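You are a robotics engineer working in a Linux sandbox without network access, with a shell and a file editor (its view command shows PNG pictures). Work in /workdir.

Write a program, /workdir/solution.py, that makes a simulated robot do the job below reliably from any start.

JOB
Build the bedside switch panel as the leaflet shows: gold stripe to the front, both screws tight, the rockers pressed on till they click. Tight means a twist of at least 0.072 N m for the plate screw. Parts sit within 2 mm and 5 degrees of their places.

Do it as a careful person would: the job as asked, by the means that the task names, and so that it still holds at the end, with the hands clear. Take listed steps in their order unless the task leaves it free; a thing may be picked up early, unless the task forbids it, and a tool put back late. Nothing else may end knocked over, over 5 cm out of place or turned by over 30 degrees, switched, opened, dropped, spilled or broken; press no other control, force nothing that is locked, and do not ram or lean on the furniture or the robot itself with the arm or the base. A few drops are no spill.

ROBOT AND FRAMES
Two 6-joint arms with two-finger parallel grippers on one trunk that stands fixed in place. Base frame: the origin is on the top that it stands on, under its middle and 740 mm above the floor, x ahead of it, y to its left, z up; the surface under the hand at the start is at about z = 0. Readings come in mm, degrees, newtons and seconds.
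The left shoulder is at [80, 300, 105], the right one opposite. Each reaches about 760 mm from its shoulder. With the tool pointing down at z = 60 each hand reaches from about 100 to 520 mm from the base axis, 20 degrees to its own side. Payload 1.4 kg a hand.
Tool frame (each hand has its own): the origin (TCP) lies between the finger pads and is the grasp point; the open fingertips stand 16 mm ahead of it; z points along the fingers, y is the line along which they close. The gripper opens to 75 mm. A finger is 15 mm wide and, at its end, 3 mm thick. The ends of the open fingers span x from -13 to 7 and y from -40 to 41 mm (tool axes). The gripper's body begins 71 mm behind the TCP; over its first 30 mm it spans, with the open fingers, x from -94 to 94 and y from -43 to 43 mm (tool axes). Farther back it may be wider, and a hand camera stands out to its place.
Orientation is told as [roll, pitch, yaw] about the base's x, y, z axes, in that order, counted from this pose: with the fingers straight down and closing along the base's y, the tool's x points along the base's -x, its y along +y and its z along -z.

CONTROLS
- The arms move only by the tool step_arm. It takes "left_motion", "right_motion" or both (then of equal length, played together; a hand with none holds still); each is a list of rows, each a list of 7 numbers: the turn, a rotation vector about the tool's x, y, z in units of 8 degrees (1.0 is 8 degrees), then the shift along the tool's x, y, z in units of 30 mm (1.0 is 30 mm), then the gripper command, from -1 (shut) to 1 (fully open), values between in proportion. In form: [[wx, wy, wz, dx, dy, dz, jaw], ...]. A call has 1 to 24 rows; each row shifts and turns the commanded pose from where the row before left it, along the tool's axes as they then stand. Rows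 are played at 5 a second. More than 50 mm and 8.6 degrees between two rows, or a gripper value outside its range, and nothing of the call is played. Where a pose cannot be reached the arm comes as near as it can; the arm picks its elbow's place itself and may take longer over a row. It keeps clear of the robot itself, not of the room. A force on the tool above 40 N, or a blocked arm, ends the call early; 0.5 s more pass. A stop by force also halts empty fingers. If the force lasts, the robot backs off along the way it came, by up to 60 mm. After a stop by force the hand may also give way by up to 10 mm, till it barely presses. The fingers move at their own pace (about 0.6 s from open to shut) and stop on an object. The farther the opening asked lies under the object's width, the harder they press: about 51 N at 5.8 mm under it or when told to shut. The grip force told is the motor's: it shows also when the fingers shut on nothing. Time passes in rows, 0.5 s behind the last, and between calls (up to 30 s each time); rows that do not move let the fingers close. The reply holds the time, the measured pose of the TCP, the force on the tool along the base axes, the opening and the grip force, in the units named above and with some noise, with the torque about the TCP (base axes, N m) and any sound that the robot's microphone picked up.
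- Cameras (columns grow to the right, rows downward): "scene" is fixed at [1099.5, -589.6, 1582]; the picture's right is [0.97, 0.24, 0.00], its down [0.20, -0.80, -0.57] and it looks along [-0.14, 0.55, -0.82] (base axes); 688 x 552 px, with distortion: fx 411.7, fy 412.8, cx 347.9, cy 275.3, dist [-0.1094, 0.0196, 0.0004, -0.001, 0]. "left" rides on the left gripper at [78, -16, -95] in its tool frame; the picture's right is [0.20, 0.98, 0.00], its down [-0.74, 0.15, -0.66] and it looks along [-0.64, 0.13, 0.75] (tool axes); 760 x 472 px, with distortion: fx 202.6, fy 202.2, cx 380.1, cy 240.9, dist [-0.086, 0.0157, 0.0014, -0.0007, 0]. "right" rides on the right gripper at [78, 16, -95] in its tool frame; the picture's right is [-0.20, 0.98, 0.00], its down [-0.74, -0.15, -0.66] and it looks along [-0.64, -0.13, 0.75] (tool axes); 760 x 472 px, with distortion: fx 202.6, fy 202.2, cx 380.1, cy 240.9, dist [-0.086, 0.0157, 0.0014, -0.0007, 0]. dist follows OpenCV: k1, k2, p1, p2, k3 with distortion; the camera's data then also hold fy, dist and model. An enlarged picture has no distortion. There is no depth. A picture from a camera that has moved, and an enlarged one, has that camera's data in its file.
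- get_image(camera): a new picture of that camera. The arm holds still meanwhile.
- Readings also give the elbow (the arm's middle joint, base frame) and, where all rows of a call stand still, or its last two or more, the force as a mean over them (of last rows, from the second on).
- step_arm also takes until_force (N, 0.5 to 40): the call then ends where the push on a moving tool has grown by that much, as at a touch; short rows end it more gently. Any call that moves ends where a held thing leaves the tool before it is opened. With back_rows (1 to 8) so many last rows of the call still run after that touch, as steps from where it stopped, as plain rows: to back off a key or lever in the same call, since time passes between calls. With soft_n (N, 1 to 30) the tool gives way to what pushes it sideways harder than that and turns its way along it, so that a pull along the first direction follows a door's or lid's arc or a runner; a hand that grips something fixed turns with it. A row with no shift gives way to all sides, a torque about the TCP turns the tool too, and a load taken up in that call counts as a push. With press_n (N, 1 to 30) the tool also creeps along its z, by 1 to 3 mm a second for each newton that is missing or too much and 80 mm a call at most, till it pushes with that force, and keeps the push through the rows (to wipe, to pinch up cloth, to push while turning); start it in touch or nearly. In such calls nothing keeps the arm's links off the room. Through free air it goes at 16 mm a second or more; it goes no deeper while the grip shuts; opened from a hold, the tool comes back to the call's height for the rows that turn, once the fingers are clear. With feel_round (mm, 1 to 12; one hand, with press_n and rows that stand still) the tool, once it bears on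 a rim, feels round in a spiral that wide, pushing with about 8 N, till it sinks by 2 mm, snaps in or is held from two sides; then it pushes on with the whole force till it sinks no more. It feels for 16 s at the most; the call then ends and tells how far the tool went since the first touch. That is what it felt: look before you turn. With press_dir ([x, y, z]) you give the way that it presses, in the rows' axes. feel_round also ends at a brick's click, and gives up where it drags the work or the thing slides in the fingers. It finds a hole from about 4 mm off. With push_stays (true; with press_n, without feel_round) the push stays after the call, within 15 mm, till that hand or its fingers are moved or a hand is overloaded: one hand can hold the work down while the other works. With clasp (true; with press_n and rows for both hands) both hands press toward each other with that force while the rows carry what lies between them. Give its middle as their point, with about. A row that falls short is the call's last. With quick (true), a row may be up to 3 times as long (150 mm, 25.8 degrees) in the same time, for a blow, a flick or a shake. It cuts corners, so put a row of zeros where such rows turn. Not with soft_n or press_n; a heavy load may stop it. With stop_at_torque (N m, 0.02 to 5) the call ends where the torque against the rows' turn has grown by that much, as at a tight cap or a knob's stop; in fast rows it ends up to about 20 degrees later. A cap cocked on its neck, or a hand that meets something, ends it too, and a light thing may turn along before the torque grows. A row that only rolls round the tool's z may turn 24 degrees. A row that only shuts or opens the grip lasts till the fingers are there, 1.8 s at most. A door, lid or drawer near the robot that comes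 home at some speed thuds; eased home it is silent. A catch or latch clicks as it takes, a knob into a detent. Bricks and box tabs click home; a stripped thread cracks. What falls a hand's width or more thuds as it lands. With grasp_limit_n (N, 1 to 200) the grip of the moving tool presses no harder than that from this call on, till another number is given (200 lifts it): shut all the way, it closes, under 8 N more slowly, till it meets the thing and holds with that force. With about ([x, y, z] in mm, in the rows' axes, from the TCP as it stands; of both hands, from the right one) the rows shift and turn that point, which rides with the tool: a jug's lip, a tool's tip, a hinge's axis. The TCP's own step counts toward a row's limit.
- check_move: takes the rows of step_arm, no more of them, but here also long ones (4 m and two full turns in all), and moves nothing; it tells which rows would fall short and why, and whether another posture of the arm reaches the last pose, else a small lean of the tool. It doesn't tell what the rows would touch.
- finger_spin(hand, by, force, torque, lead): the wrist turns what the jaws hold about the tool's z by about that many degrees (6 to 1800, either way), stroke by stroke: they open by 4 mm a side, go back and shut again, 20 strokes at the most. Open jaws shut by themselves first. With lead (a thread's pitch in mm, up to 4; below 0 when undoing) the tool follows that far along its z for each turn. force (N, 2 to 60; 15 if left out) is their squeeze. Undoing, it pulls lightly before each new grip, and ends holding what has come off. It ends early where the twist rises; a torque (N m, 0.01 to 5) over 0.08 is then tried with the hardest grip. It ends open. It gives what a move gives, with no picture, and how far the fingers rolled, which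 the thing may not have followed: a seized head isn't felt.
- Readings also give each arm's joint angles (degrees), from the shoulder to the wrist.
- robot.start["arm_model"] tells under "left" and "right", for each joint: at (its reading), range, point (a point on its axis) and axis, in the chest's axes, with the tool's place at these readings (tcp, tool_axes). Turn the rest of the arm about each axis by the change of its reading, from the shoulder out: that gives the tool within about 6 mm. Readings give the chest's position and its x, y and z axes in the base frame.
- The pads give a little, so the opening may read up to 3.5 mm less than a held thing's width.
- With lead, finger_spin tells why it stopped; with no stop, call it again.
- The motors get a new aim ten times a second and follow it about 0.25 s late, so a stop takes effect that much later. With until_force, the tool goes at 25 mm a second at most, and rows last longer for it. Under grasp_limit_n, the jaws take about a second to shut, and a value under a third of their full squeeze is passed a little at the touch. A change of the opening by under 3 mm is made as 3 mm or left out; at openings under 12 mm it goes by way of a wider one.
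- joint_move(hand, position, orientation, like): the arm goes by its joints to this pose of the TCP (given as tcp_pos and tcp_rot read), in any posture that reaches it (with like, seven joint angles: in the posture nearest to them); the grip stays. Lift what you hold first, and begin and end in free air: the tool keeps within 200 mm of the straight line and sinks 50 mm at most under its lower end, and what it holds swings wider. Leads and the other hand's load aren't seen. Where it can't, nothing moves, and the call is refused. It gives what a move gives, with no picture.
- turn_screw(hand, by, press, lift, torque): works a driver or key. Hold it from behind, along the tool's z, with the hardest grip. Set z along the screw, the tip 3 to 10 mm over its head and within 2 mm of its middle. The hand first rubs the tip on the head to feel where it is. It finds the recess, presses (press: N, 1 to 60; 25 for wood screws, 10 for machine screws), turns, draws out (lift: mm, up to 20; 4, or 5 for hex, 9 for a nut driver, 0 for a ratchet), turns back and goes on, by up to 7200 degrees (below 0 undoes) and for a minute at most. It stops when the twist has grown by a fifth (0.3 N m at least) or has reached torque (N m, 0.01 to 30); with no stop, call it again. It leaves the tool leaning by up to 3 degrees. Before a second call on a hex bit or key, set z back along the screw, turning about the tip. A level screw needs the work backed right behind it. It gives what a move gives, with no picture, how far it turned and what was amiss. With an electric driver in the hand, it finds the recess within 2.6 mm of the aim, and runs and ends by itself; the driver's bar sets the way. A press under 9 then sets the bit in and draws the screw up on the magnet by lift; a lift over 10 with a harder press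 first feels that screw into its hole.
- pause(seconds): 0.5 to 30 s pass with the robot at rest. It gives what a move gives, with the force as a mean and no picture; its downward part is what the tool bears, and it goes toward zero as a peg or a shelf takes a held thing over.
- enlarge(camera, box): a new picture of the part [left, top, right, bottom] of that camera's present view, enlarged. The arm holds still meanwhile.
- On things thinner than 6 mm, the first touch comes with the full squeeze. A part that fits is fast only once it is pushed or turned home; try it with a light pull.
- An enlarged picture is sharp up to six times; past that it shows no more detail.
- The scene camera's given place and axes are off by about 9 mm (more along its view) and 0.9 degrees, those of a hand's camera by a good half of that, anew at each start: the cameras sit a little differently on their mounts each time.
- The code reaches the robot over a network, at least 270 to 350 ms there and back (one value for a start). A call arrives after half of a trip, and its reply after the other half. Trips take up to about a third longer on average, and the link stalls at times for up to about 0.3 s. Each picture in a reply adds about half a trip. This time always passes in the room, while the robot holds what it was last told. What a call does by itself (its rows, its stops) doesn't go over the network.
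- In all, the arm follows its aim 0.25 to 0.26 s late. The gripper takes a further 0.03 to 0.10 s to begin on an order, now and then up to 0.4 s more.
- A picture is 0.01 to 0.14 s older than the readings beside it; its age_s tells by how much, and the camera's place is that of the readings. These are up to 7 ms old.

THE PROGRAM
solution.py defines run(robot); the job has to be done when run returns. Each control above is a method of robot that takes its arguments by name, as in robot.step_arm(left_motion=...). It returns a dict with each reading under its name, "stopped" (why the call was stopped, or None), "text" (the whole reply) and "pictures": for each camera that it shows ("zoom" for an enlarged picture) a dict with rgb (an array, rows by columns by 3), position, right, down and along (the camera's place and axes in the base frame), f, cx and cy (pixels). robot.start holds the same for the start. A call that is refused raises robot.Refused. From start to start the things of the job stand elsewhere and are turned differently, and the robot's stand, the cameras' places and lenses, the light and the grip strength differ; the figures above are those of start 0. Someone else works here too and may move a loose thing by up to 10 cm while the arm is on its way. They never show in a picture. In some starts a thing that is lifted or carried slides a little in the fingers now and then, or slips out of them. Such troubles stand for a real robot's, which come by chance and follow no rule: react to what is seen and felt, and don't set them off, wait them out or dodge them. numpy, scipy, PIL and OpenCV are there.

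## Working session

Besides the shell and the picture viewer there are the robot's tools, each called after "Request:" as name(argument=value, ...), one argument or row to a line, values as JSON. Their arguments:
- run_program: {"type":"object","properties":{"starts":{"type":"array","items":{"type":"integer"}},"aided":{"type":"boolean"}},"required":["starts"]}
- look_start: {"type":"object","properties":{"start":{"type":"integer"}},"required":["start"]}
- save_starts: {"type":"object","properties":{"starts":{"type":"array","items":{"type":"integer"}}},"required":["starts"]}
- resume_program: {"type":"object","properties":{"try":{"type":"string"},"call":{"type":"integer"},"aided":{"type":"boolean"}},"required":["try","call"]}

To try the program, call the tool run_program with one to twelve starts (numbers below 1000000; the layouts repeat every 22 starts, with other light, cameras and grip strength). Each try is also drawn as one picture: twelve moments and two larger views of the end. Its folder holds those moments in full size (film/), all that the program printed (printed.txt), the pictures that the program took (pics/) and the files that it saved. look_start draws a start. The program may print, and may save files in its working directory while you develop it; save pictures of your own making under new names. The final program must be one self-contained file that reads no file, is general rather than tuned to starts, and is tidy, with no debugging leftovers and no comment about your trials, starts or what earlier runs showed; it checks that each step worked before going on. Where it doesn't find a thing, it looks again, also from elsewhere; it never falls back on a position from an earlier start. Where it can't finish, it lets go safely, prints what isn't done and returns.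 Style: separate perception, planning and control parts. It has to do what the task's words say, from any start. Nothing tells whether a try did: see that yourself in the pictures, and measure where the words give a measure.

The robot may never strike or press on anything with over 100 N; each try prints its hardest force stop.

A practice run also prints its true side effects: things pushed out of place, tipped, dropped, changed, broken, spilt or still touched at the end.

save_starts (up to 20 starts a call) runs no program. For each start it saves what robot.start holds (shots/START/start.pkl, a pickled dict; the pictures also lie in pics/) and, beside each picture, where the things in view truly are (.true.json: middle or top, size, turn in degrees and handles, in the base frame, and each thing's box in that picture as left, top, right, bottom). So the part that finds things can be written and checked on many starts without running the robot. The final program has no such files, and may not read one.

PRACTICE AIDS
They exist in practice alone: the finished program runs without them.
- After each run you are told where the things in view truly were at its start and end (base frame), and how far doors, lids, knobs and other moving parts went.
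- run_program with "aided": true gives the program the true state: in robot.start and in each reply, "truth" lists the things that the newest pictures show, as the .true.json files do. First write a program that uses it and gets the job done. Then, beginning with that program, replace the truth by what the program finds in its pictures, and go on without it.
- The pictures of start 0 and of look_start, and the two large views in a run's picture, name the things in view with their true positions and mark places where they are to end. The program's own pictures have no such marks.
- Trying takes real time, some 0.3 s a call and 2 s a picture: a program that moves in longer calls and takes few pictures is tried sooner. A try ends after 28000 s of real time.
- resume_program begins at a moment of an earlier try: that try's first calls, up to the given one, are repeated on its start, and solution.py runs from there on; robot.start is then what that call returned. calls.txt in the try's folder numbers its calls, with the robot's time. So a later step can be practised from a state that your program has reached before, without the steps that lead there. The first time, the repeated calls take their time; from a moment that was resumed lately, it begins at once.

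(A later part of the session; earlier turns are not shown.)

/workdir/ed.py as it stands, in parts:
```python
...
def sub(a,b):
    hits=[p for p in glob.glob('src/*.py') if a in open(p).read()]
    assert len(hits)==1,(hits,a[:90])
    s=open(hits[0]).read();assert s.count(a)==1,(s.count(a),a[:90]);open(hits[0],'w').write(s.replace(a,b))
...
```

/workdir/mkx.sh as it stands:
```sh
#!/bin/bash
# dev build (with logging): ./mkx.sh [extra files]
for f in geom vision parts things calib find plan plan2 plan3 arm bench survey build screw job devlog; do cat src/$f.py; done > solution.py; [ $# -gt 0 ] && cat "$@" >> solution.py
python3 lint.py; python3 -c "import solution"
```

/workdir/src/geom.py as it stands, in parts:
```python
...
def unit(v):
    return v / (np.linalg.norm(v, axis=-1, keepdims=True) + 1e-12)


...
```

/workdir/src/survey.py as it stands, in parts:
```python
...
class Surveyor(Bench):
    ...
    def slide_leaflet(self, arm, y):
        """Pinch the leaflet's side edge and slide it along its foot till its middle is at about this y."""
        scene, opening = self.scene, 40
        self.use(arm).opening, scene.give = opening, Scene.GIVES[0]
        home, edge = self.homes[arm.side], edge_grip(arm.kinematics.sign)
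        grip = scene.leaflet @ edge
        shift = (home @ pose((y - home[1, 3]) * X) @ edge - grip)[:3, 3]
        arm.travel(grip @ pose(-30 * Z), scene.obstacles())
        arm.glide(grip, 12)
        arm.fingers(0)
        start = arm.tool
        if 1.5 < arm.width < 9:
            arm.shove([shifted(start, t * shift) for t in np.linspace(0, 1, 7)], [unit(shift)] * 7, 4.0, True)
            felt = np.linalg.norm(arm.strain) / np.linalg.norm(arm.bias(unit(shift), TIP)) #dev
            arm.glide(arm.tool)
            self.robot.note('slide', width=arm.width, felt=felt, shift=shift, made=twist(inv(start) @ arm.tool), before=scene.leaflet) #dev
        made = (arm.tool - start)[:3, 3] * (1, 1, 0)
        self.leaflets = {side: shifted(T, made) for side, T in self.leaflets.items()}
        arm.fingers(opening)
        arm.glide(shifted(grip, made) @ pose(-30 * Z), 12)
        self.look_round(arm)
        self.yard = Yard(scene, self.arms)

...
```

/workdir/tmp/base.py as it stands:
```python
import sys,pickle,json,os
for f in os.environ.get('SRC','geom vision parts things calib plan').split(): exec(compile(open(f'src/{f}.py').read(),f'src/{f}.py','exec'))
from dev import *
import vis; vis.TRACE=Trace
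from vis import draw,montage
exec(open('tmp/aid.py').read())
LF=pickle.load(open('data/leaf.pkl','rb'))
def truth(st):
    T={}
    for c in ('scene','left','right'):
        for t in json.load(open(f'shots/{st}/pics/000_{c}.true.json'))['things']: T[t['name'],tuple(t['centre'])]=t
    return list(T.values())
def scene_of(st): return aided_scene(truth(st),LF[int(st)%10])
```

```bash
cd /workdir; cat src/build.py src/screw.py
```

```text
# ======================================================================================
# Control: taking the parts up and fitting them
# ======================================================================================


class Builder(Surveyor):
    """Fits every part but the screws."""

    NUDGES, PRESSES = (4, 8), (7, 11, 15, 18, 21, 24, 27, 30, 34, 38, 43, 48)

    def __init__(self, robot):
        super().__init__(robot)
        self.failed = []

    @staticmethod
    def close_up(arm, kind, *points):
        return arm.look(None if kind in (GRID, COVER) else np.vstack(points))

    def sight(self, arm, thing):
        """Where a loose thing lies as the arm's camera sees it from here."""
        kind = thing.kind
        for shift in (5, 12):
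            shot = self.close_up(arm, kind, apply(thing.pose, kind.corners_out(shift + 2, shift + 2, 2)))
            fit = spot(arm.calibration, shot, kind.shape, thing.pose, shift, shift)
            self.robot.note('sight', kind=kind.name, guess=thing.pose, fit=fit.pose, support=fit.support, amount=fit.amount, camera=shot.camera, tool=arm.tool, width=arm.width) #dev
            if fit.support > 0.28 + shift / 200 and fit.amount > 25:
                break
        else:
            raise Trouble(f"the {kind.name} is not where it was")
        seen = inv(shot.camera) @ fit.pose
        if thing.pose[2, 3] in (0, TRAY_FLOOR, BATTENS):
            arm.survey.add(object(), thing.pose[2, 3], shot, fit)
            arm.survey.adjust()
        T = arm.aim(shot).camera @ seen
        thing.pose = level_pose(T, thing.pose[2, 3])
        return level_pose(T, T[2, 3])

    def in_hand(self, arm, thing, held, shot, shift, margin):
        """The held thing's pose in the tool's frame; a new fit has to beat the known one by `margin`."""
        shape, tool = thing.kind.shape, shot.camera @ inv(arm.calibration.lens)
        best = refine(shape, tool @ held, shot.pictures, PINNED)
        for reach, lead in ((shift, margin), (7, 0.08)):
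            fit = spot_held(shot, shape, tool, held, reach)
            best = fit if fit.support > best.support + lead and fit.amount > 20 else best
            if best.support > 0.5:
                break
        self.robot.note('held', kind=thing.kind.name, guess=tool @ held, fit=best.pose, support=best.support, amount=best.amount, camera=shot.camera, tool=tool, width=arm.width) #dev
        if best.support < 0.27 or not arm.holding:
            raise Trouble(f"the {thing.kind.name} is not in the hand")
        held = inv(tool) @ best.pose
        arm.carry(thing.kind, held)
        return held

    def pick(self, arm, thing, grip):
        """Take a thing up and return its pose in the tool's frame."""
        kind = thing.kind
        self.use(arm).opening = Handling(self.scene, arm, thing).opening(grip, thing.pose) or min(grip.width + 7, 75)
        arm.travel(arm.over(thing.pose @ grip.pose, 30), self.scene.obstacles())
        for attempt in range(2):
            T = self.sight(arm, thing)
            arm.land(T @ grip.pose, arm.over(T @ grip.pose, 12), TIP, (2.0, 1.0))
            opening = arm.opening
            arm.fingers(0)
            if abs(arm.width - grip.width + 1.5) < 3.5:
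                break
            self.robot.note('misgrip', width=arm.width, wanted=grip.width) #dev
            arm.release(max(opening, arm.width + 6))
        else:
            raise Trouble(f"the {kind.name} was not gripped")
        held = grip.squared(inv(arm.tool) @ T)
        arm.take(thing)
        arm.glide(arm.over(arm.tool, 35), 12)
        return self.in_hand(arm, thing, held, self.close_up(arm, kind, apply(arm.tool @ held, kind.corners_out(5, 5, 3))), 3.0, -1)

    def set_down(self, arm, thing, held, T):
        arm.travel(arm.over(T @ inv(held), 25), self.scene.obstacles(thing))
        held = self.in_hand(arm, thing, held, arm.look(apply(arm.tool @ held, thing.kind.corners_out(5, 5, 3))), 1.0, 0.05)
        arm.glide(shifted(T @ inv(held), -1.5 * Z), 8)
        thing.pose = level_pose(arm.tool @ held, T[2, 3])
        arm.release(arm.width + 13)

    def empty_hand(self, arm):
        """Put what the hand holds back where it was taken from, or lower it where it is, and lift the fingers clear."""
        if arm.holding:
            thing, origin, _ = arm.taken
            self.scene.give = Scene.GIVES[-1]
            obstacles = self.scene.obstacles(thing)
            try:
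                arm.glide(arm.over(arm.tool, 25))
                arm.travel(arm.over(origin, 25), obstacles)
                arm.glide(origin, 8)
            except Trouble:
                for _ in range(5):
                    arm.glide(shifted(arm.tool, -max(arm.room(arm.q, obstacles, arm.width), 0) * Z))
        arm.release(max(arm.width + 10, 16))

    def aim_at(self, arm, thing, held, seat, box, shift):
        """From over the seat: the box's pose as the camera sees it, and the thing's pose in the hand."""
        kind = thing.kind
        mouth = kind.corners_out(14, 10, 0) * (1, 1, 0) + kind.entry * Z
        shot = self.close_up(arm, kind, apply(box @ seat, mouth), apply(arm.tool @ held, kind.corners))
        held = self.in_hand(arm, thing, held, shot, 1.0, 0.05)
        shape = Shape().add(self.scene.assembly_shape(), inv(seat))
        fit = spot(arm.calibration, shot, shape, box @ seat, shift, 1.0, [(kind.shape, arm.tool @ held)])
        self.robot.note('seat', kind=kind.name, guess=box @ seat, fit=fit.pose, support=fit.support, amount=fit.amount, camera=shot.camera, tool=arm.tool, width=arm.width, held=held, seat=seat, inside=[(t.kind.name, t.seat) for t in self.scene.things if t.seat is not None]) #dev
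        if fit.support < 0.34:
            raise Trouble("the box is not where it was")
        return fit.pose @ inv(seat), held

    def insert(self, arm, placing, held):
        """Lower a held thing into its seat, one corner first; returns the box's pose as the arm sees it."""
        thing, kind, seat, box = placing.thing, placing.thing.kind, placing.seat, self.scene.box

        def over(height, side=np.zeros(3)):
            return shifted(box @ seat @ kind.dipped(side @ seat[:3, :3]) @ inv(held), height * Z)

        def offset():
            return apply(inv(box), (arm.tool @ held)[:3, 3]) - seat[:3, 3]

        first = np.array([-1.0, 1.0, 0]) * (kind.plug is not None)
        arm.travel(arm.over(over(kind.entry, first), 18), self.scene.obstacles(thing))
        box, held = self.aim_at(arm, thing, held, seat, box, 6)
        for attempt in range(8):
            side = first * (1, (-1) ** (attempt // 2), 0)
            arm.land(over(kind.entry + 4, side), arm.over(over(kind.entry + 4, side), 10), held[:3, 3], (1.5, 2.0))
            box, held = self.aim_at(arm, thing, held, seat, box, 1.5)
            short, point, snaps = Handling(self.scene, arm, thing).short(seat @ inv(held), arm.width), held[:3, 3], arm.snaps
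            log = [offset()] #dev
            arm.glide(over(kind.entry - 2, side), 4)
            log.append(offset()) #dev
            if side.any():
                way = box[:3, :3] @ (side * ((-1.6, -2.0, 0) if kind.hollow else (2.5, 3.2, 0)))
                arm.bear([-2 * Z, -3 * Z, -Z], point)
                arm.bear([0.6 * way - 2 * Z, way - 2 * Z, way - 2 * Z, way - 4 * Z, 0.6 * way - 4 * Z, 0.2 * way - 3 * Z], point)
            log.append(offset()) #dev
            arm.glide(over(short - 1), 3, (-2 * Z, point))
            log.append(offset()) #dev
            if offset()[2] > short + 1.5:
                arm.bear([-4 * Z, -6 * Z, -6 * Z, -3 * Z], point)
            arm.bear([-Z, 0 * Z], point)
            log.append(offset()) #dev
            limit = 2.9 if kind is ROCKER else max(short + 2.5, kind.entry - min(4.5, 0.6 * kind.entry))
            if kind is ROCKER and offset()[2] < limit:
                self.press(arm, point, self.PRESSES, snaps)
                log.append(offset()) #dev
            self.robot.note('insert', kind=kind.name, log=np.array(log), short=short) #dev
            if offset()[2] < limit + 5 * (arm.snaps > snaps):
                return box
        raise Trouble(f"the {kind.name} does not go in")

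    def press(self, arm, point, forces, snaps):
        """Press down with a point of the tool, harder and harder, till more snaps than these have been heard."""
        borne = 0
        for force in forces:
            if arm.snaps > snaps:
                break
            borne = force * arm.bear([(1.5 - force) * Z] + [-force * Z] * 3, point)
            if not borne:
                break
        self.robot.note('press', force=borne, snapped=arm.snaps > snaps, read=arm.force) #dev
        if borne:
            arm.bear([-borne * share * Z for share in (0.6, 0.3, 0.1, 0)], point)

    def poke(self, arm, placing, T, snaps):
        """Press on the middle of a thing that stands at T, with shut fingers."""
        kind, R = placing.thing.kind, (T @ placing.grip.pose)[:3, :3]
        heights = SHUT_FINGERS @ R[2]
        point = SHUT_FINGERS[heights < heights.min() + 0.5].mean(0)
        touch = pose(apply(T, kind.high[2] * Z) - R @ point, R)
        arm.glide(arm.over(touch, 14))
        arm.fingers(0)
        arm.land(shifted(touch, 3 * Z), arm.over(touch, 12), point, (1.5, 1.5))
        arm.glide(shifted(touch, -2 * Z), 3)
        self.press(arm, point, self.PRESSES if kind is ROCKER else self.NUDGES, snaps)
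        arm.glide(arm.over(touch, 20))
        arm.fingers(placing.grip.width + 8)
        arm.glide(arm.over(T @ placing.grip.pose, 30))

    def inspect(self, arm, thing, seat):
        """A fitted thing's pose in its seat's frame, and the seat's pose as the arm sees it."""
        kind, rest = thing.kind, Shape().add(self.scene.assembly_shape(thing), inv(thing.seat))
        for attempt in range(3):
            region = apply(seat, kind.corners_out(14, 10, 2))
            if attempt:
                self.face(arm, region, (150, 190, 240), skip=10 * (attempt - 1))
            shot = self.close_up(arm, kind, region)
            fit, frame = spot_seated(arm.calibration, shot, kind.shape, rest, seat)
            self.robot.note('check', kind=kind.name, guess=frame, fit=frame @ fit.pose, support=fit.support, amount=fit.amount, camera=shot.camera, tool=arm.tool, width=arm.width) #dev
            if fit.support > 0.36 - 0.04 * attempt and fit.amount > 20:
                self.scene.box = level_pose(frame @ inv(thing.seat), 0)
                return fit.pose, frame
        self.scene.things.remove(thing)
        raise Trouble(f"the {kind.name} is not to be seen in its place")

    def settled(self, arm, placing, seat, snaps):
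        """Whether a thing that was let go is home, if need be after a press; if not, it counts as loose again."""
        thing = placing.thing
        for attempt in range(3):
            seen, seat = self.inspect(arm, thing, seat)
            if arm.snaps > snaps if thing.kind is ROCKER else seen[2, 3] < 1.8 + 0.3 * attempt:
                return True
            if thing.kind in (GRID, COVER) or attempt == 2:
                break
            self.poke(arm, placing, seat @ seen, snaps)
        thing.pose, thing.seat = level_pose(seat @ seen, (seat @ seen)[2, 3]), None
        return False

    def fetch(self, arm, kind, seat):
        """Choose a thing of this kind and take it up as its seat needs; returns the placing and the thing's pose in the hand."""
        for thing in self.scene.loose(kind):
            if not thing.front_known:
                thing.pose, thing.front_known = self.turned_right(arm, kind, thing.pose), True
        placing = best_placing(self.scene, arm, kind, seat, self.failed)
        if placing is None:
            raise Trouble(f"no {kind.name} is found within reach")
        self.robot.note('choice', kind=kind.name, cost=placing.cost, grip=(placing.grip.turn, placing.grip.lean, placing.grip.centre, placing.short), first=placing.first and (placing.first.turn, placing.first.lean), staging=placing.staging, give=self.scene.give) #dev
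        if placing.first:
            self.set_down(arm, placing.thing, self.pick(arm, placing.thing, placing.first), placing.staging)
        return placing, self.pick(arm, placing.thing, placing.grip)

    def fit_part(self, arm, kind, seat):
        placing, held = self.fetch(arm, kind, seat)
        self.failed.append(placing.grip)
        for attempt in range(3):
            if attempt:
                held = self.pick(arm, placing.thing, placing.grip)
            snaps = arm.snaps
            box = self.insert(arm, placing, held)
            placing.thing.seat = placing.seat
            arm.release(placing.grip.width + (4 if placing.short else 8))
            if self.settled(arm, placing, box @ placing.seat, snaps):
                self.failed.clear()
                return
        raise Trouble(f"the {kind.name} does not go home")


# ======================================================================================
# Control: the screws
# ======================================================================================


class Finisher(Builder):
    """Runs the screws in with the fingers."""

    THREAD, PITCH, TWIST = SHANK - (COVER_TOP - LEDGE), 0.8, 0.09

    def __init__(self, robot):
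        super().__init__(robot)
        self.turned = 0.0

    def sight_screw(self, arm, block, hole):
        """Where the tip of the screw in this hole of the block is, as the arm's camera sees it from here."""
        shape = Shape().add(BLOCK.shape)
        for at in self.scene.racked:
            shape.add(SCREW.shape, pose(at))
        for shift in (5, 12):
            shot = arm.look(apply(block.pose, np.vstack([BLOCK.corners_out(shift, shift + 2, 0), BLOCK.corners + 17 * Z])))
            fit = spot(arm.calibration, shot, shape, block.pose, shift, shift)
            self.robot.note('sight', kind=BLOCK.name, guess=block.pose, fit=fit.pose, support=fit.support, amount=fit.amount, camera=shot.camera, tool=arm.tool, width=arm.width) #dev
            if fit.support > 0.28 + shift / 200:
                break
        else:
            raise Trouble("the screws' block is not where it was")
        block.pose = level_pose(fit.pose, block.pose[2, 3])
        own = refine(SCREW.shape, pose(apply(fit.pose, hole)), shot.pictures, [0.5, 0.5] + [0.05] * 4, [(BLOCK.shape, fit.pose)], reach=1)
        self.robot.note('sight', kind=SCREW.name, guess=pose(apply(fit.pose, hole)), fit=own.pose, support=own.support, amount=own.amount, camera=shot.camera, tool=arm.tool, width=arm.width) #dev
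        return own.pose[:3, 3]

    def screw_in_hand(self, arm, held, shot):
        tool = shot.camera @ inv(arm.calibration.lens)
        fit = spot_held_screw(shot, tool, held)
        self.robot.note('held', kind=SCREW.name, guess=tool @ held, fit=fit.pose, support=fit.support, amount=fit.amount, camera=shot.camera, tool=tool, width=arm.width) #dev
        if not arm.holding:
            raise Trouble("the screw is not in the hand")
        return inv(tool) @ fit.pose if fit.support > 0.3 else held

    def take_screw(self, arm, grip):
        """Draw a screw out of its block and return its pose in the tool's frame."""
        scene, deeper, opening = self.scene, shifted(grip.pose, -2.5 * Z), 22
        if not scene.loose(BLOCK) or not scene.racked:
            raise Trouble("no screw is found")
        block, hole = scene.loose(BLOCK)[0], scene.racked[0]
        tip, obstacles = apply(block.pose, hole), scene.obstacles(hole)

        def room(yaw):
            poses = [flat_pose(*(tip + h * Z), yaw) @ deeper for h in (6, 30)]
            return min(min(arm.kinematics.margin(T) - 4, arm.room(arm.calibration.joints(T), obstacles, opening), 9) for T in poses)

        yaw = max(range(-180, 180, 10), key=lambda yaw: room(yaw) - abs(yaw) / 100)
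        self.robot.note('screwpick', yaw=yaw, room=room(yaw)) #dev
        self.use(arm).opening = opening
        arm.travel(shifted(flat_pose(*tip, yaw) @ deeper, 28 * Z), scene.obstacles())
        T = flat_pose(*self.sight_screw(arm, block, hole), yaw)
        arm.land(T @ deeper, shifted(T @ deeper, 12 * Z), TIP, (1.2, 1.0))
        if not self.grip_head(arm):
            scene.racked = scene.racked[::-1] if len(scene.racked) > 1 else [other for other in BLOCK_HOLES if other is not hole]
            raise Trouble("the screw was not gripped")
        held = inv(arm.tool) @ T
        held[1, 3] = 0
        arm.take(hole)
        arm.carry(SCREW, held)
        arm.glide(shifted(arm.tool, 30 * Z), 8)
        return self.screw_in_hand(arm, held, arm.look(apply(arm.tool @ held, SCREW.corners_out(8, 8, 4))))

    @staticmethod
    def grip_head(arm):
        arm.fingers(0)
        return abs(arm.width - 2 * HEAD + 0.8) < 2.0

    def see_hole(self, arm, seat, hole, shift, held=None):
        """A picture of the cover round a screw's seat, and that seat's pose in it; `hole` is the pose expected."""
        near = apply(hole, [(-np.sign(seat[0, 3]) * x, y, SHANK) for x in (-18, 32) for y in both(44)])
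        others = [] if held is None else [(SCREW.shape, arm.tool @ held)]
        shape = Shape().add(self.scene.assembly_shape(only=COVER), inv(seat))
        for reach in (shift, 12):
            shot = arm.look(np.vstack([near] + [apply(T, SCREW.corners) for _, T in others]))
            fit = spot(arm.calibration, shot, shape, hole, reach, reach / 4 + 0.5, others)
            self.robot.note('seat', kind=SCREW.name, guess=hole, fit=fit.pose, support=fit.support, amount=fit.amount, camera=shot.camera, tool=arm.tool, width=arm.width, held=held, seat=seat, inside=[(COVER.name, COVER.seats[0])]) #dev
            if fit.support > 0.45:
                return shot, fit.pose
        raise Trouble("the cover is not where it was")

    def start_screw(self, arm, seat, spin, held):
        """Lower a held screw through the cover and the grid onto its thread; returns the seat's pose as the arm sees it."""
        def over(height):
            return flat_pose(*(hole[:3, 3] + height * Z), spin.first) @ inv(held)

        def height():
            return (arm.tool @ held)[2, 3] - hole[2, 3]

        for attempt in range(3):
            hole = self.scene.box @ seat
            arm.travel(arm.over(over(SHANK), 16), self.scene.obstacles(arm.taken[0]))
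            try:
                hole = self.see_hole(arm, seat, hole, 5, held)[1]
                break
            except Trouble:
                self.see_box(arm, 15, 6)
        for attempt in range(20):
            arm.land(over(SHANK + 3), over(SHANK + 11), held[:3, 3], (0.9, 1.2))
            shot, hole = self.see_hole(arm, seat, hole, 1.5, held)
            held = self.screw_in_hand(arm, held, shot)
            log = [(arm.tool @ held)[:3, 3] - hole[:3, 3]] #dev
            arm.glide(over(SHANK - 4), 3)
            log.append((arm.tool @ held)[:3, 3] - hole[:3, 3]) #dev
            if height() > SHANK - 2.2:
                # The tip rests on the cover, which shows how far along the line of sight it truly is.
                shot, hole = self.see_hole(arm, seat, hole, 1.5, held)
                ray = (arm.tool @ held)[:3, 3] - shot.camera[:3, 3]
                slide = 0.7 * np.clip(SHANK - height(), -2, 2) * ray / ray[2]
                held = self.screw_in_hand(arm, inv(arm.tool) @ shifted(arm.tool @ held, slide), shot)
                log += [slide, (arm.tool @ held)[:3, 3] - hole[:3, 3]] #dev
                self.robot.note('insert', kind=SCREW.name, log=np.array(log), short=-1) #dev
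                continue
            for force in (0, 1.0, 1.8):
                if force:
                    arm.bear([(force * np.cos(a), force * np.sin(a), -2.5) for a in np.radians(range(0, 721, 45))] + [-2 * Z], held[:3, 3])
                arm.glide(over(self.THREAD - 3), 3)
                log.append((arm.tool @ held)[:3, 3] - hole[:3, 3]) #dev
                if height() < self.THREAD + 2.2:
                    self.robot.note('insert', kind=SCREW.name, log=np.array(log), short=0) #dev
                    return hole
            self.robot.note('insert', kind=SCREW.name, log=np.array(log), short=-2) #dev
        raise Trouble("the screw does not find its hole")

    def screw_height(self, arm, seat, hole):
        """How far a screw's head stands above the cover, and its seat's pose as the arm sees it."""
        shot, hole = self.see_hole(arm, seat, hole, 1.5)
        fit = locate(SCREW.shape, pose(hole[:3, 3] + 4 * Z), shot.pictures, lattice(x=(0.5, 0.5), y=(0.5, 0.5), z=(6, 0.5)), 0.5,
                     [0.4, 0.4, 5, 0.05, 0.05, 0.05], [(COVER.shape, hole @ inv(seat) @ COVER.seats[0])])
        self.robot.note('check', kind=SCREW.name, guess=pose(hole[:3, 3]), fit=fit.pose, support=fit.support, amount=fit.amount, camera=shot.camera, tool=arm.tool, width=arm.width) #dev
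        return fit.pose[2, 3] - hole[2, 3], hole

    @staticmethod
    def sweep(arm, spin, point, angles, push=0.0, **options):
        path = [arm.calibration.joints(spin.tool(point, turned)) for turned in np.linspace(*angles, 15)[1:]]
        return arm.drive(path, 38, [arm.bias(-push * Z, TIP, q) for q in path] if push else None, **options)

    def stroke(self, arm, spin, point):
        """Grip a screw's head, turn it, open and go back; returns the angle made and whether the twist ended it."""
        if arm.opening:
            miss = arm.miss(spin.tool(point), TIP)[:3]
            if np.hypot(*miss[:2]) > 2 or abs(miss[2]) > 1.2:
                arm.land(spin.tool(point), spin.tool(point + 7 * Z), TIP, (1.5, 1.0))
            if not self.grip_head(arm):
                self.robot.note('misgrip', width=arm.width) #dev
                arm.release(spin.OPEN, 12)
                return 0.0, False
        done = self.sweep(arm, spin, point, (0, spin.sweep), 2.5, stop_at_torque=self.TWIST)
        twisted = "torque" in (arm.stopped or "")
        angle = wrap(spin.first - yaw_of(arm.tool @ inv(spin.grip.pose)) - 90) + 90
        r = self.robot._last #dev
        self.robot.note('stroke', turned=angle, tip=(arm.tool @ inv(spin.grip.pose))[:3, 3] - point, lag=arm.lag[5], torque=r['left_torque'][2] * 100, grip=r['left_grasp_force'], width=arm.width, twisted=twisted) #dev
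        arm.fingers(spin.OPEN)
        if not done:
            arm.glide(shifted(arm.tool, 12 * Z))
            arm.resume()
        self.sweep(arm, spin, point + (0.5 if done else 12) * Z, (angle, 0))
        self.turned += spin.sweep
        return angle, twisted

    def tighten(self, arm, seat, hole, spin):
        """Turn a screw till it is down and the twist has ended two strokes, the last of them at once."""
        height, stops = max(self.THREAD - self.PITCH * self.turned / 360, 0), []
        for count in range(int(14 * 360 / spin.sweep)):
            angle, twisted = self.stroke(arm, spin, hole[:3, 3] + max(height - 2.5, 0.3) * Z)
            height -= self.PITCH * angle / 360
            if count % 3 == 0 or angle < spin.sweep - 15 or twisted:
                seen, hole = self.screw_height(arm, seat, hole)
                if twisted and angle < 40 and any(stops[-3:]) and seen < 3 and self.turned > 5 * 360:
                    return
                height = np.clip(seen - 2, height, 10)
            stops.append(twisted)
        raise Trouble("the screw does not come tight")

    def fit_screw(self, arm, seat):
        scene = self.scene
        spin = best_spinning(scene, arm, seat)
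        if spin is None:
            raise Trouble("the screw's hole is out of reach")
        self.robot.note('spin', lean=spin.grip.lean, first=spin.first, sweep=spin.sweep, give=scene.give) #dev
        if scene.seated_at(seat):
            self.use(arm).opening = spin.OPEN
            arm.travel(arm.over(spin.tool((scene.box @ seat)[:3, 3]), 25), scene.obstacles())
            hole = self.see_hole(arm, seat, scene.box @ seat, 5)[1]
        else:
            hole, screw = self.start_screw(arm, seat, spin, self.take_screw(arm, spin.grip)), Thing(SCREW, None)
            scene.racked.remove(arm.taken[0])
            scene.things.append(screw)
            screw.seat, arm.taken, arm.load, self.turned = seat, None, NO_LOAD, 0.0
        self.tighten(arm, seat, hole, spin)
        arm.release(spin.OPEN, 20)
```

```bash
cd /workdir; cat src/things.py src/plan.py src/plan3.py
```

```text
class Grip:
    """A way to hold a thing. The fingers close along its y (turn 0 or 180) or along its x (90 or 270) and
    lean about that line; their lowest corner is at `floor`, and the pads' middle over `centre`."""

    PAD = np.array([(x, 0, z) for z in np.arange(15.7, -9, -0.5) for x in np.arange(6, 0.815 * z - 20.3, -0.5)])

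    def __init__(self, turn, lean, centre, width, floor, top):
        self.turn, self.lean, self.centre, self.width = turn, lean, np.array(centre, float), width
        R = rot("z", turn) @ rot("y", -lean) @ DOWN
        pad = self.PAD @ R.T
        rise = floor - pad[:, 2].min()
        touch = pad[pad[:, 2] + rise <= top].mean(0)
        self.pose = pose((centre[0] - touch[0], centre[1] - touch[1], rise), R)
        self.cost = abs(lean) + (lean / 10) ** 2 + abs(centre[0]) / 8

    def squared(self, held):
        """A thing's pose in the tool's frame once the closing pads have squared and centred it."""
        at = (*self.centre, self.pose[2, 3] - 12)
        R = from_rotvec(np.degrees(np.cross(held[:3, :3] @ self.pose[:3, 1], Y))) @ held[:3, :3]
        return pose(apply(held, at) * (1, 0, 1) - R @ at, R)


def grips(turns, centres, width, floor, top, leans=range(-25, 56, 5)):
    return [Grip(t, a, c, width, floor, top) for t in turns for c in centres for a in leans]


ACROSS_Y, ACROSS_X, MIDDLE = (0, 180), (90, 270), [(0, 0)]


class Kind:
    """A sort of part: its edges, the blocks that it fills, its places in the box and the ways to hold it.

    It meets its opening `entry` above its seat and may be let go `drop` above it. `plug` is half the size of the
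    foot that goes into the opening, or of the cavity that goes over a boss if the part is hollow."""

    def __init__(self, name, shape, blocks, seats, ways, entry=0.0, symmetric=False, drop=0.0, plug=None, hollow=False):
        self.name, self.shape, self.blocks, self.grips = name, shape, blocks, ways
        self.seats = [pose(p) for p in seats]
        self.turns = (0, 180) if symmetric else (0,)
        self.entry, self.drop, self.plug, self.hollow = entry, drop, plug, hollow
        self.low, self.high = np.min(blocks, (0, 2)), np.max(blocks, (0, 2))
        self.corners = np.array(list(itertools.product(*zip(self.low, self.high))))
        self.skin = np.array([p for xs, ys, zs in blocks for y in ys for p in spread((xs[0], y, zs[0]), (xs[1], y, zs[0]), 20)])

    def corners_out(self, *margins):
        return self.corners + np.sign(self.corners - self.corners.mean(0)) * margins

    def dipped(self, side):
        """The pose in which the plug's corner on this side hangs low, just clear of the corner that it is to meet."""
        if not side.any():
            return np.eye(4)
        corner = side * (*self.plug, 0)
        dips, aside = ((0.7, 0.7), 1.2) if self.hollow else ((0.9, 1.1), -0.7)
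        about_y, about_x = np.degrees(np.divide(dips, self.plug)) * side[:2]
        return pose(corner + aside * side, rot("y", about_y) @ rot("x", -about_x)) @ pose(-corner)


def both(half):
    return -half, half


def frame_blocks(outer, inner, zs):
    (x, y), (u, v) = outer, inner
    return [(both(x), (-y, -v), zs), (both(x), (v, y), zs), ((-x, -u), both(y), zs), ((u, x), both(y), zs)]


def module_kind(name, shape, half, slots, symmetric, extra=()):
    blocks = [(both(half), both(28), (0, FLANGE + 2)), (both(half), both(23.5), (0, MODULE_TOP)), *extra]
    ways = grips(ACROSS_Y, MIDDLE, 47, FLANGE + 5, MODULE_TOP) + grips(ACROSS_X, MIDDLE, 2 * half, FLANGE + 5, MODULE_TOP)
    return Kind(name, shape, blocks, [(x, 0, GRID_TOP - FLANGE) for x in slots], ways, FLANGE, symmetric, 9.0, (half - 1.15, 20.3))


TRAY, LEAFLET = tray_shape(), leaflet_shape()
BOX = Kind("box", box_shape(), frame_blocks(BOX_SIZE[:2] / 2, BOX_SIZE[:2] / 2 - WALL, (0, BOX_SIZE[2]))
           + [(both(134), both(52), (0, FLOOR)), ((-134, -104), both(30), (0, LEDGE)), ((104, 134), both(30), (0, LEDGE))], [],
           grips(ACROSS_Y, [(x, y) for x in range(-99, 100, 33) for y in both(50.6)], WALL, 24, 47, range(0, 41, 10)))
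TERMINAL = Kind("terminal block", terminal_shape(), [(both(26), both(10), (0, 20))], [(0, 0, FLOOR)],
                grips(ACROSS_Y, MIDDLE, 20, 11, 20) + grips(ACROSS_X, MIDDLE, 52, 11, 20), 4.6, symmetric=True, plug=(26, 10))
GRID = Kind("grid frame", grid_shape(), frame_blocks((128, 30), (98.75, 20.5), (0, 5)), [(0, 0, LEDGE)],
            grips(ACROSS_Y, [(x, 0) for x in (0, -40, 40)], 60, -2, 5)
            + grips(ACROSS_X, [(x, 0) for x in (0, -25, 25, -50, 50)], 2.5, -1.5, 5), 7.2)
SWITCH = module_kind("switch module", switch_shape(), 12.2, SLOTS[:5], True, [(both(5), both(8), (0, 30.4))])
JACK = module_kind("telephone jack module", jack_shape(), 12.2, SLOTS[5:6], False)
SOCKET = module_kind("socket module", socket_shape(), 24.7, SLOTS[6:], True)
COVER = Kind("cover plate", cover_shape(), frame_blocks(BOX_SIZE[:2] / 2, (100.75, 24.25), (0, 8)), [(0, 0, BOX_SIZE[2])],
             grips(ACROSS_Y, [(x, y) for x in (0, -40, 40) for y in both(38.4)], 28.3, 3.5, 8, range(-10, 21, 5)), 8.5, drop=7.0)
SCREW = Kind("screw", screw_shape(), [(both(3.5), both(3.5), (0, SCREW_LENGTH))], [(x, 0, COVER_TOP - SHANK) for x in both(SCREW_X)],
             grips((0,), MIDDLE, 2 * HEAD, SHANK, SCREW_LENGTH - 1, (0, 5, 10, 15, 20)), SHANK)
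BLOCK = Kind("screw block", block_shape(), [(both(36), both(11), (0, BLOCK_TOP))], [], [], symmetric=True)
DRIVER = Kind("screwdriver", driver_shape(), [(both(17), both(17), (0, 44)), (both(15), both(15), (0, 135))], [], [], symmetric=True)
ROCKER = Kind("switch rocker", rocker_shape(), [(both(11), both(22), (0, 11))], [(x, 0, GRID_TOP - FLANGE + MODULE_TOP) for x in SLOTS[:5]],
              grips(ACROSS_Y, MIDDLE, 44, 4, 11) + grips(ACROSS_X, MIDDLE, 22, 5, 11), 4.2, symmetric=True,
              plug=(5.3, 7.8), hollow=True)


def edge_grip(side):
    """The tool's pose, in the leaflet's frame, that pinches its left (1) or right (-1) edge from above and beside."""
    return LEANING @ pose((206 * side, 110, -3), rot("z", -59 * side) @ rot("x", 90) @ rot("z", 90 + 90 * side))


BIN = (150, 340), (75, 375), (0, 80)  # the corner beside the left tray, in that tray's frame


class Thing:
    """A part: its pose in the base frame while it is loose, or its seat in the box's frame once it is in."""

    def __init__(self, kind, T):
        self.kind, self.pose, self.seat = kind, T, None
        self.front_known = len(kind.turns) > 1


class Scene:
    """What is known of the table."""

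    GIVES = (-5, -2, 0, 3, 6, 10)

    def __init__(self):
        self.box, self.leaflet, self.trays, self.things = None, None, {}, []
        self.racked, self.give = list(BLOCK_HOLES), self.GIVES[0]

    def renew(self, kinds, found):
        """Replace the loose things of these kinds by those just found; a block keeps its ends apart."""
        for old, new in itertools.product(self.loose(BLOCK), found):
            if new.kind is BLOCK:
                new.pose = flat_pose(*new.pose[:3, 3], yaw_of(old.pose) + wrap(yaw_of(new.pose) - yaw_of(old.pose), 180))
        missing = {BLOCK, DRIVER} - {thing.kind for thing in found}
        self.things = [t for t in self.things if t.seat is not None or t.kind not in kinds or t.kind in missing] + found

    def surroundings(self, without=None):
        """Everything but the box and what is in it; the leaflet counts as smaller by `give`."""
        board = both(210 - self.give), (0, 297 - self.give), (-6 - abs(self.give), -self.give)
        found = Obstacles().add(self.leaflet @ LEANING, *board)
        for T in self.trays.values():
            for block in frame_blocks(TRAY_HALF, TRAY_HALF - 3, (0, TRAY_RIM)) + [(*map(both, TRAY_HALF), (0, TRAY_FLOOR))]:
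                found.add(T, *block)
        if "left" in self.trays:
            found.add(self.trays["left"], *BIN)
        for block, hole in itertools.product(self.loose(BLOCK), self.racked):
            if hole is not without:
                found.add(block.pose @ pose(hole), *SCREW.blocks[0])
        for thing in self.things:
            if thing.seat is None and thing is not without:
                for block in thing.kind.blocks:
                    found.add(thing.pose, *block)
        return found

    def fitted(self, without):
        return [(BOX, np.eye(4))] + [(t.kind, t.seat) for t in self.things if t.seat is not None and t is not without]

    def assembly(self, without=None):
        """The box and what is in it, in the box's frame."""
        found = Obstacles()
        for kind, T in self.fitted(without):
            for block in kind.blocks:
                found.add(T, *block)
        return found

    def assembly_shape(self, without=None, only=None):
        """The shape of the box and what is in it, with the edges of all kinds or of `only` one."""
        shape = Shape()
        for kind, T in self.fitted(without):
            shape.add(kind.shape, T, float(only in (None, kind)))
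        return shape

    def level_at(self, p):
        on_tray = any((np.abs(apply(inv(T), p)[:2]) < TRAY_HALF).all() for T in self.trays.values())
        return TRAY_FLOOR * on_tray

    def behind_leaflet(self, p):
        x, y, _ = apply(inv(self.leaflet), p)
        return abs(x) < 215 and y > -8

    def loose(self, kind):
        return [thing for thing in self.things if thing.kind is kind and thing.seat is None]

    def holds(self, kind):
        return [thing for thing in self.things if thing.kind is kind and thing.seat is not None]

    def seated_at(self, seat):
        return next((thing for thing in self.things if thing.seat is seat), None)

    def obstacles(self, without=None):
        return self.surroundings(without).joined(self.assembly(without), self.box)


# ======================================================================================
# Planning: clearance, grasps and paths
# ======================================================================================


class Obstacles:
    """Blocks that the arm keeps clear of, and the table."""

    def __init__(self):
        self.backs, self.halves = np.zeros((0, 4, 4)), np.zeros((0, 3))

    def add(self, T, xs, ys, zs):
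        span = np.array([xs, ys, zs], float)
        self.backs = np.concatenate([self.backs, [inv(T @ pose(span.mean(1)))]])
        self.halves = np.vstack([self.halves, np.ptp(span, axis=1) / 2])
        return self

    def joined(self, other, T):
        """These blocks and the other ones, which are given in a frame at pose T."""
        union = Obstacles()
        union.backs, union.halves = np.concatenate([self.backs, other.backs @ inv(T)]), np.vstack([self.halves, other.halves])
        return union

    def distance(self, points):
        gap = points[:, 2].copy()
        if len(self.halves):
            local = points @ self.backs[:, :3, :3].transpose(0, 2, 1) + self.backs[:, None, :3, 3]
            out = np.abs(local) - self.halves[:, None]
            gaps = np.sqrt((np.maximum(out, 0) ** 2).sum(2)) + np.minimum(out.max(2), 0)
            gap = np.minimum(gap, gaps.min(0))
        return gap


class Body:
    """An arm as a set of spheres, each with the room it should keep round it."""

    def __init__(self, kinematics):
        self.kinematics = kinematics
        finger = []
        for (x0, y0, z0), (x1, y1, z1) in zip(FINGER, FINGER[1:]):
            for t in np.linspace(0, 1, int((z0 - z1) / 7) + 1, endpoint=False):
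                x, y, z = x0 + t * (x1 - x0), y0 + t * (y1 - y0), z0 + t * (z1 - z0)
                finger += [(6, 0, z), (x, 0, z), *spread((6, y, z), (x, 3, z), 14)]
        self.finger = np.array(finger)
        rail = [(x, y, -84, 15) for x in np.linspace(-80, -8, 5) for y in np.linspace(-36, 36, 5)]
        motor = [(-44, 0, z, 36) for z in (-115, -140, -166)]
        camera = [(78, -16 * kinematics.sign, -97, 20), (50, -10 * kinematics.sign, -112, 14), (20, 0, -120, 14)]
        self.hand = np.array(rail + motor + camera, float)

    def gripper(self, width):
        """Points of the hand in the tool's frame, and the room that each needs."""
        fingers = np.vstack([(self.finger + (0, width / 2, 0)) * (1, k, 1) for k in (-1, 1)])
        return np.vstack([self.hand[:, :3], fingers]), np.r_[self.hand[:, 3] + 4, np.minimum(0.05 * (15.7 - fingers[:, 2]), 3)]

    def spheres(self, q, width, load):
        pivots, _, tool = self.kinematics.frames(q)
        up = unit(np.cross(pivots[3] - pivots[2], np.cross(Z, pivots[3] - pivots[2])))
        links = np.vstack([np.linspace(pivots[1], pivots[2], 18), np.linspace(pivots[2] + 50 * up, pivots[3], 10),
                           np.linspace(pivots[3], pivots[4], 3)])
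        points, radii = self.gripper(width)
        return np.vstack([links, apply(tool, np.vstack([points, load[:, :3]]))]), np.r_[np.full(len(links), 38.5), radii, load[:, 3]]

    def clearance(self, q, width, obstacles, load=np.zeros((0, 4)), seat=np.eye(4)):
        points, radii = self.spheres(q, width, load)
        return (obstacles.distance(apply(seat, points)) - radii).min()


def row_cost(kinematics, path):
    """Running length of a joint path, in millimetres of the tool, with a degree counted as five."""
    poses = [kinematics.forward(q) for q in path]
    steps = [twist(inv(a) @ b) for a, b in zip(poses, poses[1:])]
    costs = [max(np.linalg.norm(v[:3]), 5 * np.linalg.norm(v[3:]), 2 * np.abs(b - a).max())
             for v, a, b in zip(steps, path, path[1:])]
    return np.r_[0, np.cumsum(costs)]


def between(a, b, step=2.0):
    """Joint angles along the straight way from a to b."""
    return np.linspace(a, b, int(np.abs((b - a) * (1, 1, 1, 0.6, 0.5, 0.3)).max() / step) + 2)


def find_way(start, goal, room):
    """Joint angles from start to goal, by way of other postures where needed; room(q) is the clearance at q."""
    spare = [min(room(start), 4.0) - 0.5, min(room(goal), 4.0) - 0.5]

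    def free(a, b):
        way = between(a, b)
        for q in way[np.argsort(np.arange(len(way)) % 4, kind="stable")]:
            away = [np.abs(q - end).max() for end in (start, goal)]
            if room(q) < min(4.0, *(s + 0.3 * d for s, d in zip(spare, away))):
                return False
        return True

    if free(start, goal):
        return between(start, goal)
    dice, raised = np.random.default_rng(0), np.array([0, -1.0, 0, 0, 0, 0])
    detours = [[(start + goal) / 2 + raised * a + (0, 0, b, 0, 0, 0)] for a in (6, 12, 20, 30) for b in (0, a / 2, a)]
    detours += [[start + raised * a + (0, 0, b, 0, 0, 0), goal + raised * a + (0, 0, b, 0, 0, 0)]
                for a in (5, 10, 18, 30, 45) for b in (0, a / 2, a)]
    for i in range(300):
        stops = [start + t * (goal - start) for t in sorted(dice.random(2))]
        detours.append([q + raised * 12 + dice.normal(size=6) * (6 + i / 15) for q in stops])
    for stops in detours:
        stops = [start] + [np.clip(q, Kinematics.LOW + (5, 5, 30, 5, 5, 5), Kinematics.HIGH - 5) for q in stops] + [goal]
        if all(room(q) > 4 for q in stops[1:-1]) and all(free(a, b) for a, b in zip(stops, stops[1:])):
            return np.vstack([between(a, b) for a, b in zip(stops, stops[1:])])
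    return None


class Placing:
    """A grip that takes a thing to its seat, stopping `short` above it where the fingers have no room.
    Where that grip can't be had as the thing lies, it is taken with a `first` one and set down at `staging`."""

    def __init__(self, thing, grip, seat, short, cost):
        self.thing, self.grip, self.seat, self.short, self.cost = thing, grip, seat, short, cost
        self.first, self.staging = None, None


class Handling:
    """Chooses how an arm is to take a thing up and bring it to a seat."""

    def __init__(self, scene, arm, thing):
        self.scene, self.arm, self.thing = scene, arm, thing
        self.obstacles, self.inside = scene.obstacles(thing), scene.assembly(thing)

    def opening(self, grip, T):
        """An opening with which the fingers can go down round the thing lying at T, or None."""
        for play in (12, 7):
            width = min(max(grip.width + play, 12), 75)
            if self.arm.reaches(T @ grip.pose, self.obstacles, width, rise=22, spare=0.2, load=NO_LOAD):
                return width
        return None

    def short(self, tool, width):
        """How far above this pose in the box's frame the fingers have to stop."""
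        points, radii = self.arm.body.gripper(width + 4)
        points = apply(tool, points)
        return next((h for h in np.arange(0, 20, 0.5) if (self.inside.distance(points + h * Z) - radii).min() > 0.3), 20.0)

    def placings(self, seat, failed):
        """The ways to hold the thing at its seat, the best first; those like the failed grips count as worse."""
        kind, around, found = self.thing.kind, self.scene.surroundings(self.thing), []
        for turn, grip in itertools.product(kind.turns, [grip for grip in kind.grips if grip.lean <= 40]):
            turned = seat @ pose(R=rot("z", turn))
            if self.arm.reaches(self.scene.box @ turned @ grip.pose, around, grip.width + 4, rise=kind.entry + 10, load=NO_LOAD):
                short = self.short(turned @ grip.pose, grip.width)
                alike = sum(other.width == grip.width and abs(other.lean - grip.lean) < 8 for other in failed)
                found.append(Placing(self.thing, grip, turned, short, grip.cost + 2.0 * short + 12 * alike))
        return sorted((placing for placing in found if placing.short <= kind.drop), key=lambda placing: placing.cost)

    def choose(self, seat, failed):
        """The best way to bring the thing to a seat, or None."""
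        kind, margin, placings = self.thing.kind, self.arm.kinematics.margin, self.placings(seat, failed)
        firsts = sorted((grip for grip in kind.grips if self.opening(grip, self.thing.pose)), key=lambda grip: grip.cost)
        direct = next((placing for placing in placings if placing.grip in firsts), None)
        if kind in (GRID, COVER):
            return direct
        spots = [flat_pose(x, self.arm.kinematics.sign * y, 0, yaw) for x, y in STAGING for yaw in range(0, 360, 15)]
        spots = [S for S in spots if self.obstacles.distance(apply(S, kind.corners * (1.3, 1.3, 0) + 8 * Z)).min() > 7.9]
        for placing in placings:
            if direct and direct.cost < placing.cost + 25:
                break
            able = [S for S in spots if margin(S @ placing.grip.pose) > 12 and self.opening(placing.grip, S)]
            for grip, S in itertools.product(firsts[:6], able):
                if margin(S @ grip.pose) > 12 and self.opening(grip, S):
                    placing.first, placing.staging, placing.cost = grip, S, placing.cost + 25
                    return placing
        return direct


def best_placing(scene, arm, kind, seat, failed):
    """The best way to bring one of the loose things of a kind to a seat, or None; sets how near the leaflet may be."""
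    for thing in sorted(scene.loose(kind), key=lambda thing: abs(thing.pose[1, 3])):
        best = np.inf, None, 0
        for scene.give in Scene.GIVES:
            risk = 4.0 * (scene.give - Scene.GIVES[0]) + 4.0 * max(scene.give, 0)
            placing = risk < best[0] and Handling(scene, arm, thing).choose(seat, failed)
            if placing and placing.cost + risk < best[0]:
                best = placing.cost + risk, placing, scene.give
        _, placing, scene.give = best
        if placing:
            return placing
    return None


class Spinning:
    """The grip with which an arm turns a screw at this seat, and the yaws between which its strokes go."""

    OPEN, LONGEST = 18.0, 170

    def __init__(self, arm, seat, obstacles):
        self.grip, self.first, self.sweep, self.merit = None, 0, 0, -20
        yaws = np.arange(-250, 181, 10)
        for grip in SCREW.grips:
            poses = [flat_pose(*seat[:3, 3], yaw) @ grip.pose for yaw in yaws]
            able = [arm.reaches(shifted(T, Z), obstacles, self.OPEN, spare=0.5, load=NO_LOAD) and
                    arm.reaches(shifted(T, 5 * Z), obstacles, self.OPEN, spare=2.5, load=NO_LOAD) for T in poses]
            for i in np.flatnonzero(able):
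                sweep = min(10 * (able[i::-1] + [False]).index(False) - 10, self.LONGEST)
                merit = min(sweep, 130) + sweep / 10 - 2.5 * grip.lean + arm.kinematics.margin(poses[i]) / 50
                if merit > self.merit and sweep >= 40 and arm.reaches(poses[i], obstacles, 0, rise=34, spare=-1, load=NO_LOAD):
                    self.grip, self.first, self.sweep, self.merit = grip, yaws[i], sweep, merit

    def tool(self, screw, turned=0.0):
        """The tool's pose on a screw whose tip is at this point, so many degrees into a stroke."""
        return flat_pose(*screw, self.first - turned) @ self.grip.pose


def best_spinning(scene, arm, seat):
    """The best way to turn the screw at a seat, or None; sets how near the leaflet may be."""
    best, started = (-np.inf, None, 0), scene.seated_at(seat)
    for scene.give in Scene.GIVES[:5]:
        spin = Spinning(arm, scene.box @ seat, scene.obstacles(started))
        if spin.grip and spin.merit - 8 * scene.give > best[0]:
            best = spin.merit - 8 * scene.give, spin, scene.give
    _, spin, scene.give = best
    return spin


STAGING = ((285, 330), (285, 390), (230, 350), (290, 280))
NO_LOAD = np.zeros((0, 4))
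```

```bash
cd /workdir; cat tmp/a1.py; ./py tmp/a1.py 032_start19 0 9999 slide | cut -c1-400; cat ed.py; ls runs | tail -5
```

```text
import sys,os,glob
os.environ['SRC']='geom vision parts things calib plan plan2 plan3'
exec(open('tmp/base.py').read())
run=sys.argv[1] if '/' in sys.argv[1] else 'runs/'+sys.argv[1]
L=load(run);lo=int(sys.argv[2]) if len(sys.argv)>2 else 0;hi=int(sys.argv[3]) if len(sys.argv)>3 else 99999
only=sys.argv[4].split(',') if len(sys.argv)>4 else None
f=lambda v:' '.join(f'{x:.1f}' for x in v)
def g(v):
    if isinstance(v,np.ndarray) and v.shape==(4,4): return '('+f(np.r_[v[:3,3],yaw_of(v)])+')'
    if isinstance(v,np.ndarray): return '('+f(v.ravel())+')'
    if isinstance(v,float): return f'{v:.2f}'
    return str(v)
for n,name,kw,r,w in L:
    if not lo<=n<=hi: continue
    if name.startswith('note:'):
        name=name[5:]
        if (only and name not in only) or (not only and name=='land'): continue
        if 'fit' in kw and 'guess' in kw: print(n,name,kw.get('kind','')[:6],f(difference(kw['fit'],kw['guess'])),'|',f"{kw['support']:.2f}",round(kw['amount']))
        elif name=='choice': print(n,name,kw['kind'],f(kw['grip'][:2]),kw['grip'][2],kw['grip'][3],kw['first'],kw['staging'] is not None and state_of(kw['staging']).round(),kw['give'])
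        elif name=='insert': print(n,name,kw['short'],' > '.join(f(v if i==0 else v[:3]) for i,v in enumerate(kw['log'])))
        elif name=='stock': print(n,name,' '.join(f'{k[:2]}{k[7:8]}({T[0,3]:.0f},{T[1,3]:.0f},{yaw_of(T):.0f})' for k,T in kw['things']))
        else: print(n,name,' '.join(f'{k}={g(v)}' for k,v in kw.items()))
    elif 'text' in r and n and (not only or 'msg' in only):
        t=[l for l in r['text'].split('\n') if not l.startswith(('left','right','chest','time','truth','stops so far')) and l.strip()]
        if t and name not in('enlarge','get_image'): print(n,name,' / '.join(t)[:300])
37 slide width=2.70 felt=2.11 shift=(-1.4 68.9 0.0) made=(36.7 -3.5 58.7 0.5 0.0 -0.1) before=(317.1 -45.0 0.0 91.1)
155 slide width=2.70 felt=0.00 shift=(1.5 -42.0 -0.0) made=(27.9 4.5 39.3 -0.3 0.1 0.1) before=(309.2 24.0 0.0 92.1)
475 slide width=2.70 felt=0.00 shift=(1.0 -22.7 -0.0) made=(20.9 8.9 22.7 -0.7 0.0 -0.3) before=(298.5 -22.5 0.0 92.5)
import glob
def sub(a,b):
    hits=[p for p in glob.glob('src/*.py') if a in open(p).read()]
    assert len(hits)==1,(hits,a[:90])
    s=open(hits[0]).read();assert s.count(a)==1,(s.count(a),a[:90]);open(hits[0],'w').write(s.replace(a,b))
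def cut(a,b,new=''):
    """replace from the start of a up to (not including) b"""
    hits=[p for p in glob.glob('src/*.py') if a in open(p).read()]
    assert len(hits)==1,(hits,a[:90])
    s=open(hits[0]).read();i=s.index(a);j=s.index(b,i+1) if b else len(s);open(hits[0],'w').write(s[:i]+new+s[j:])
030_start18
030_start19
030_start21
031_start19
032_start19
```

```bash
cd /workdir; python3 - <<'E'
from ed import *
sub("[unit(shift)] * 7, 4.0, True)","[unit(shift)] * 7, 1.3, True)")
E
./mkx.sh
```

```text
used once: ['__getattr__', '_os', 'checkpoint', 'heapq', 'least_squares', 'on_level', 'persistent_id', 'persistent_load', 'restore', 'tilt_of']
```

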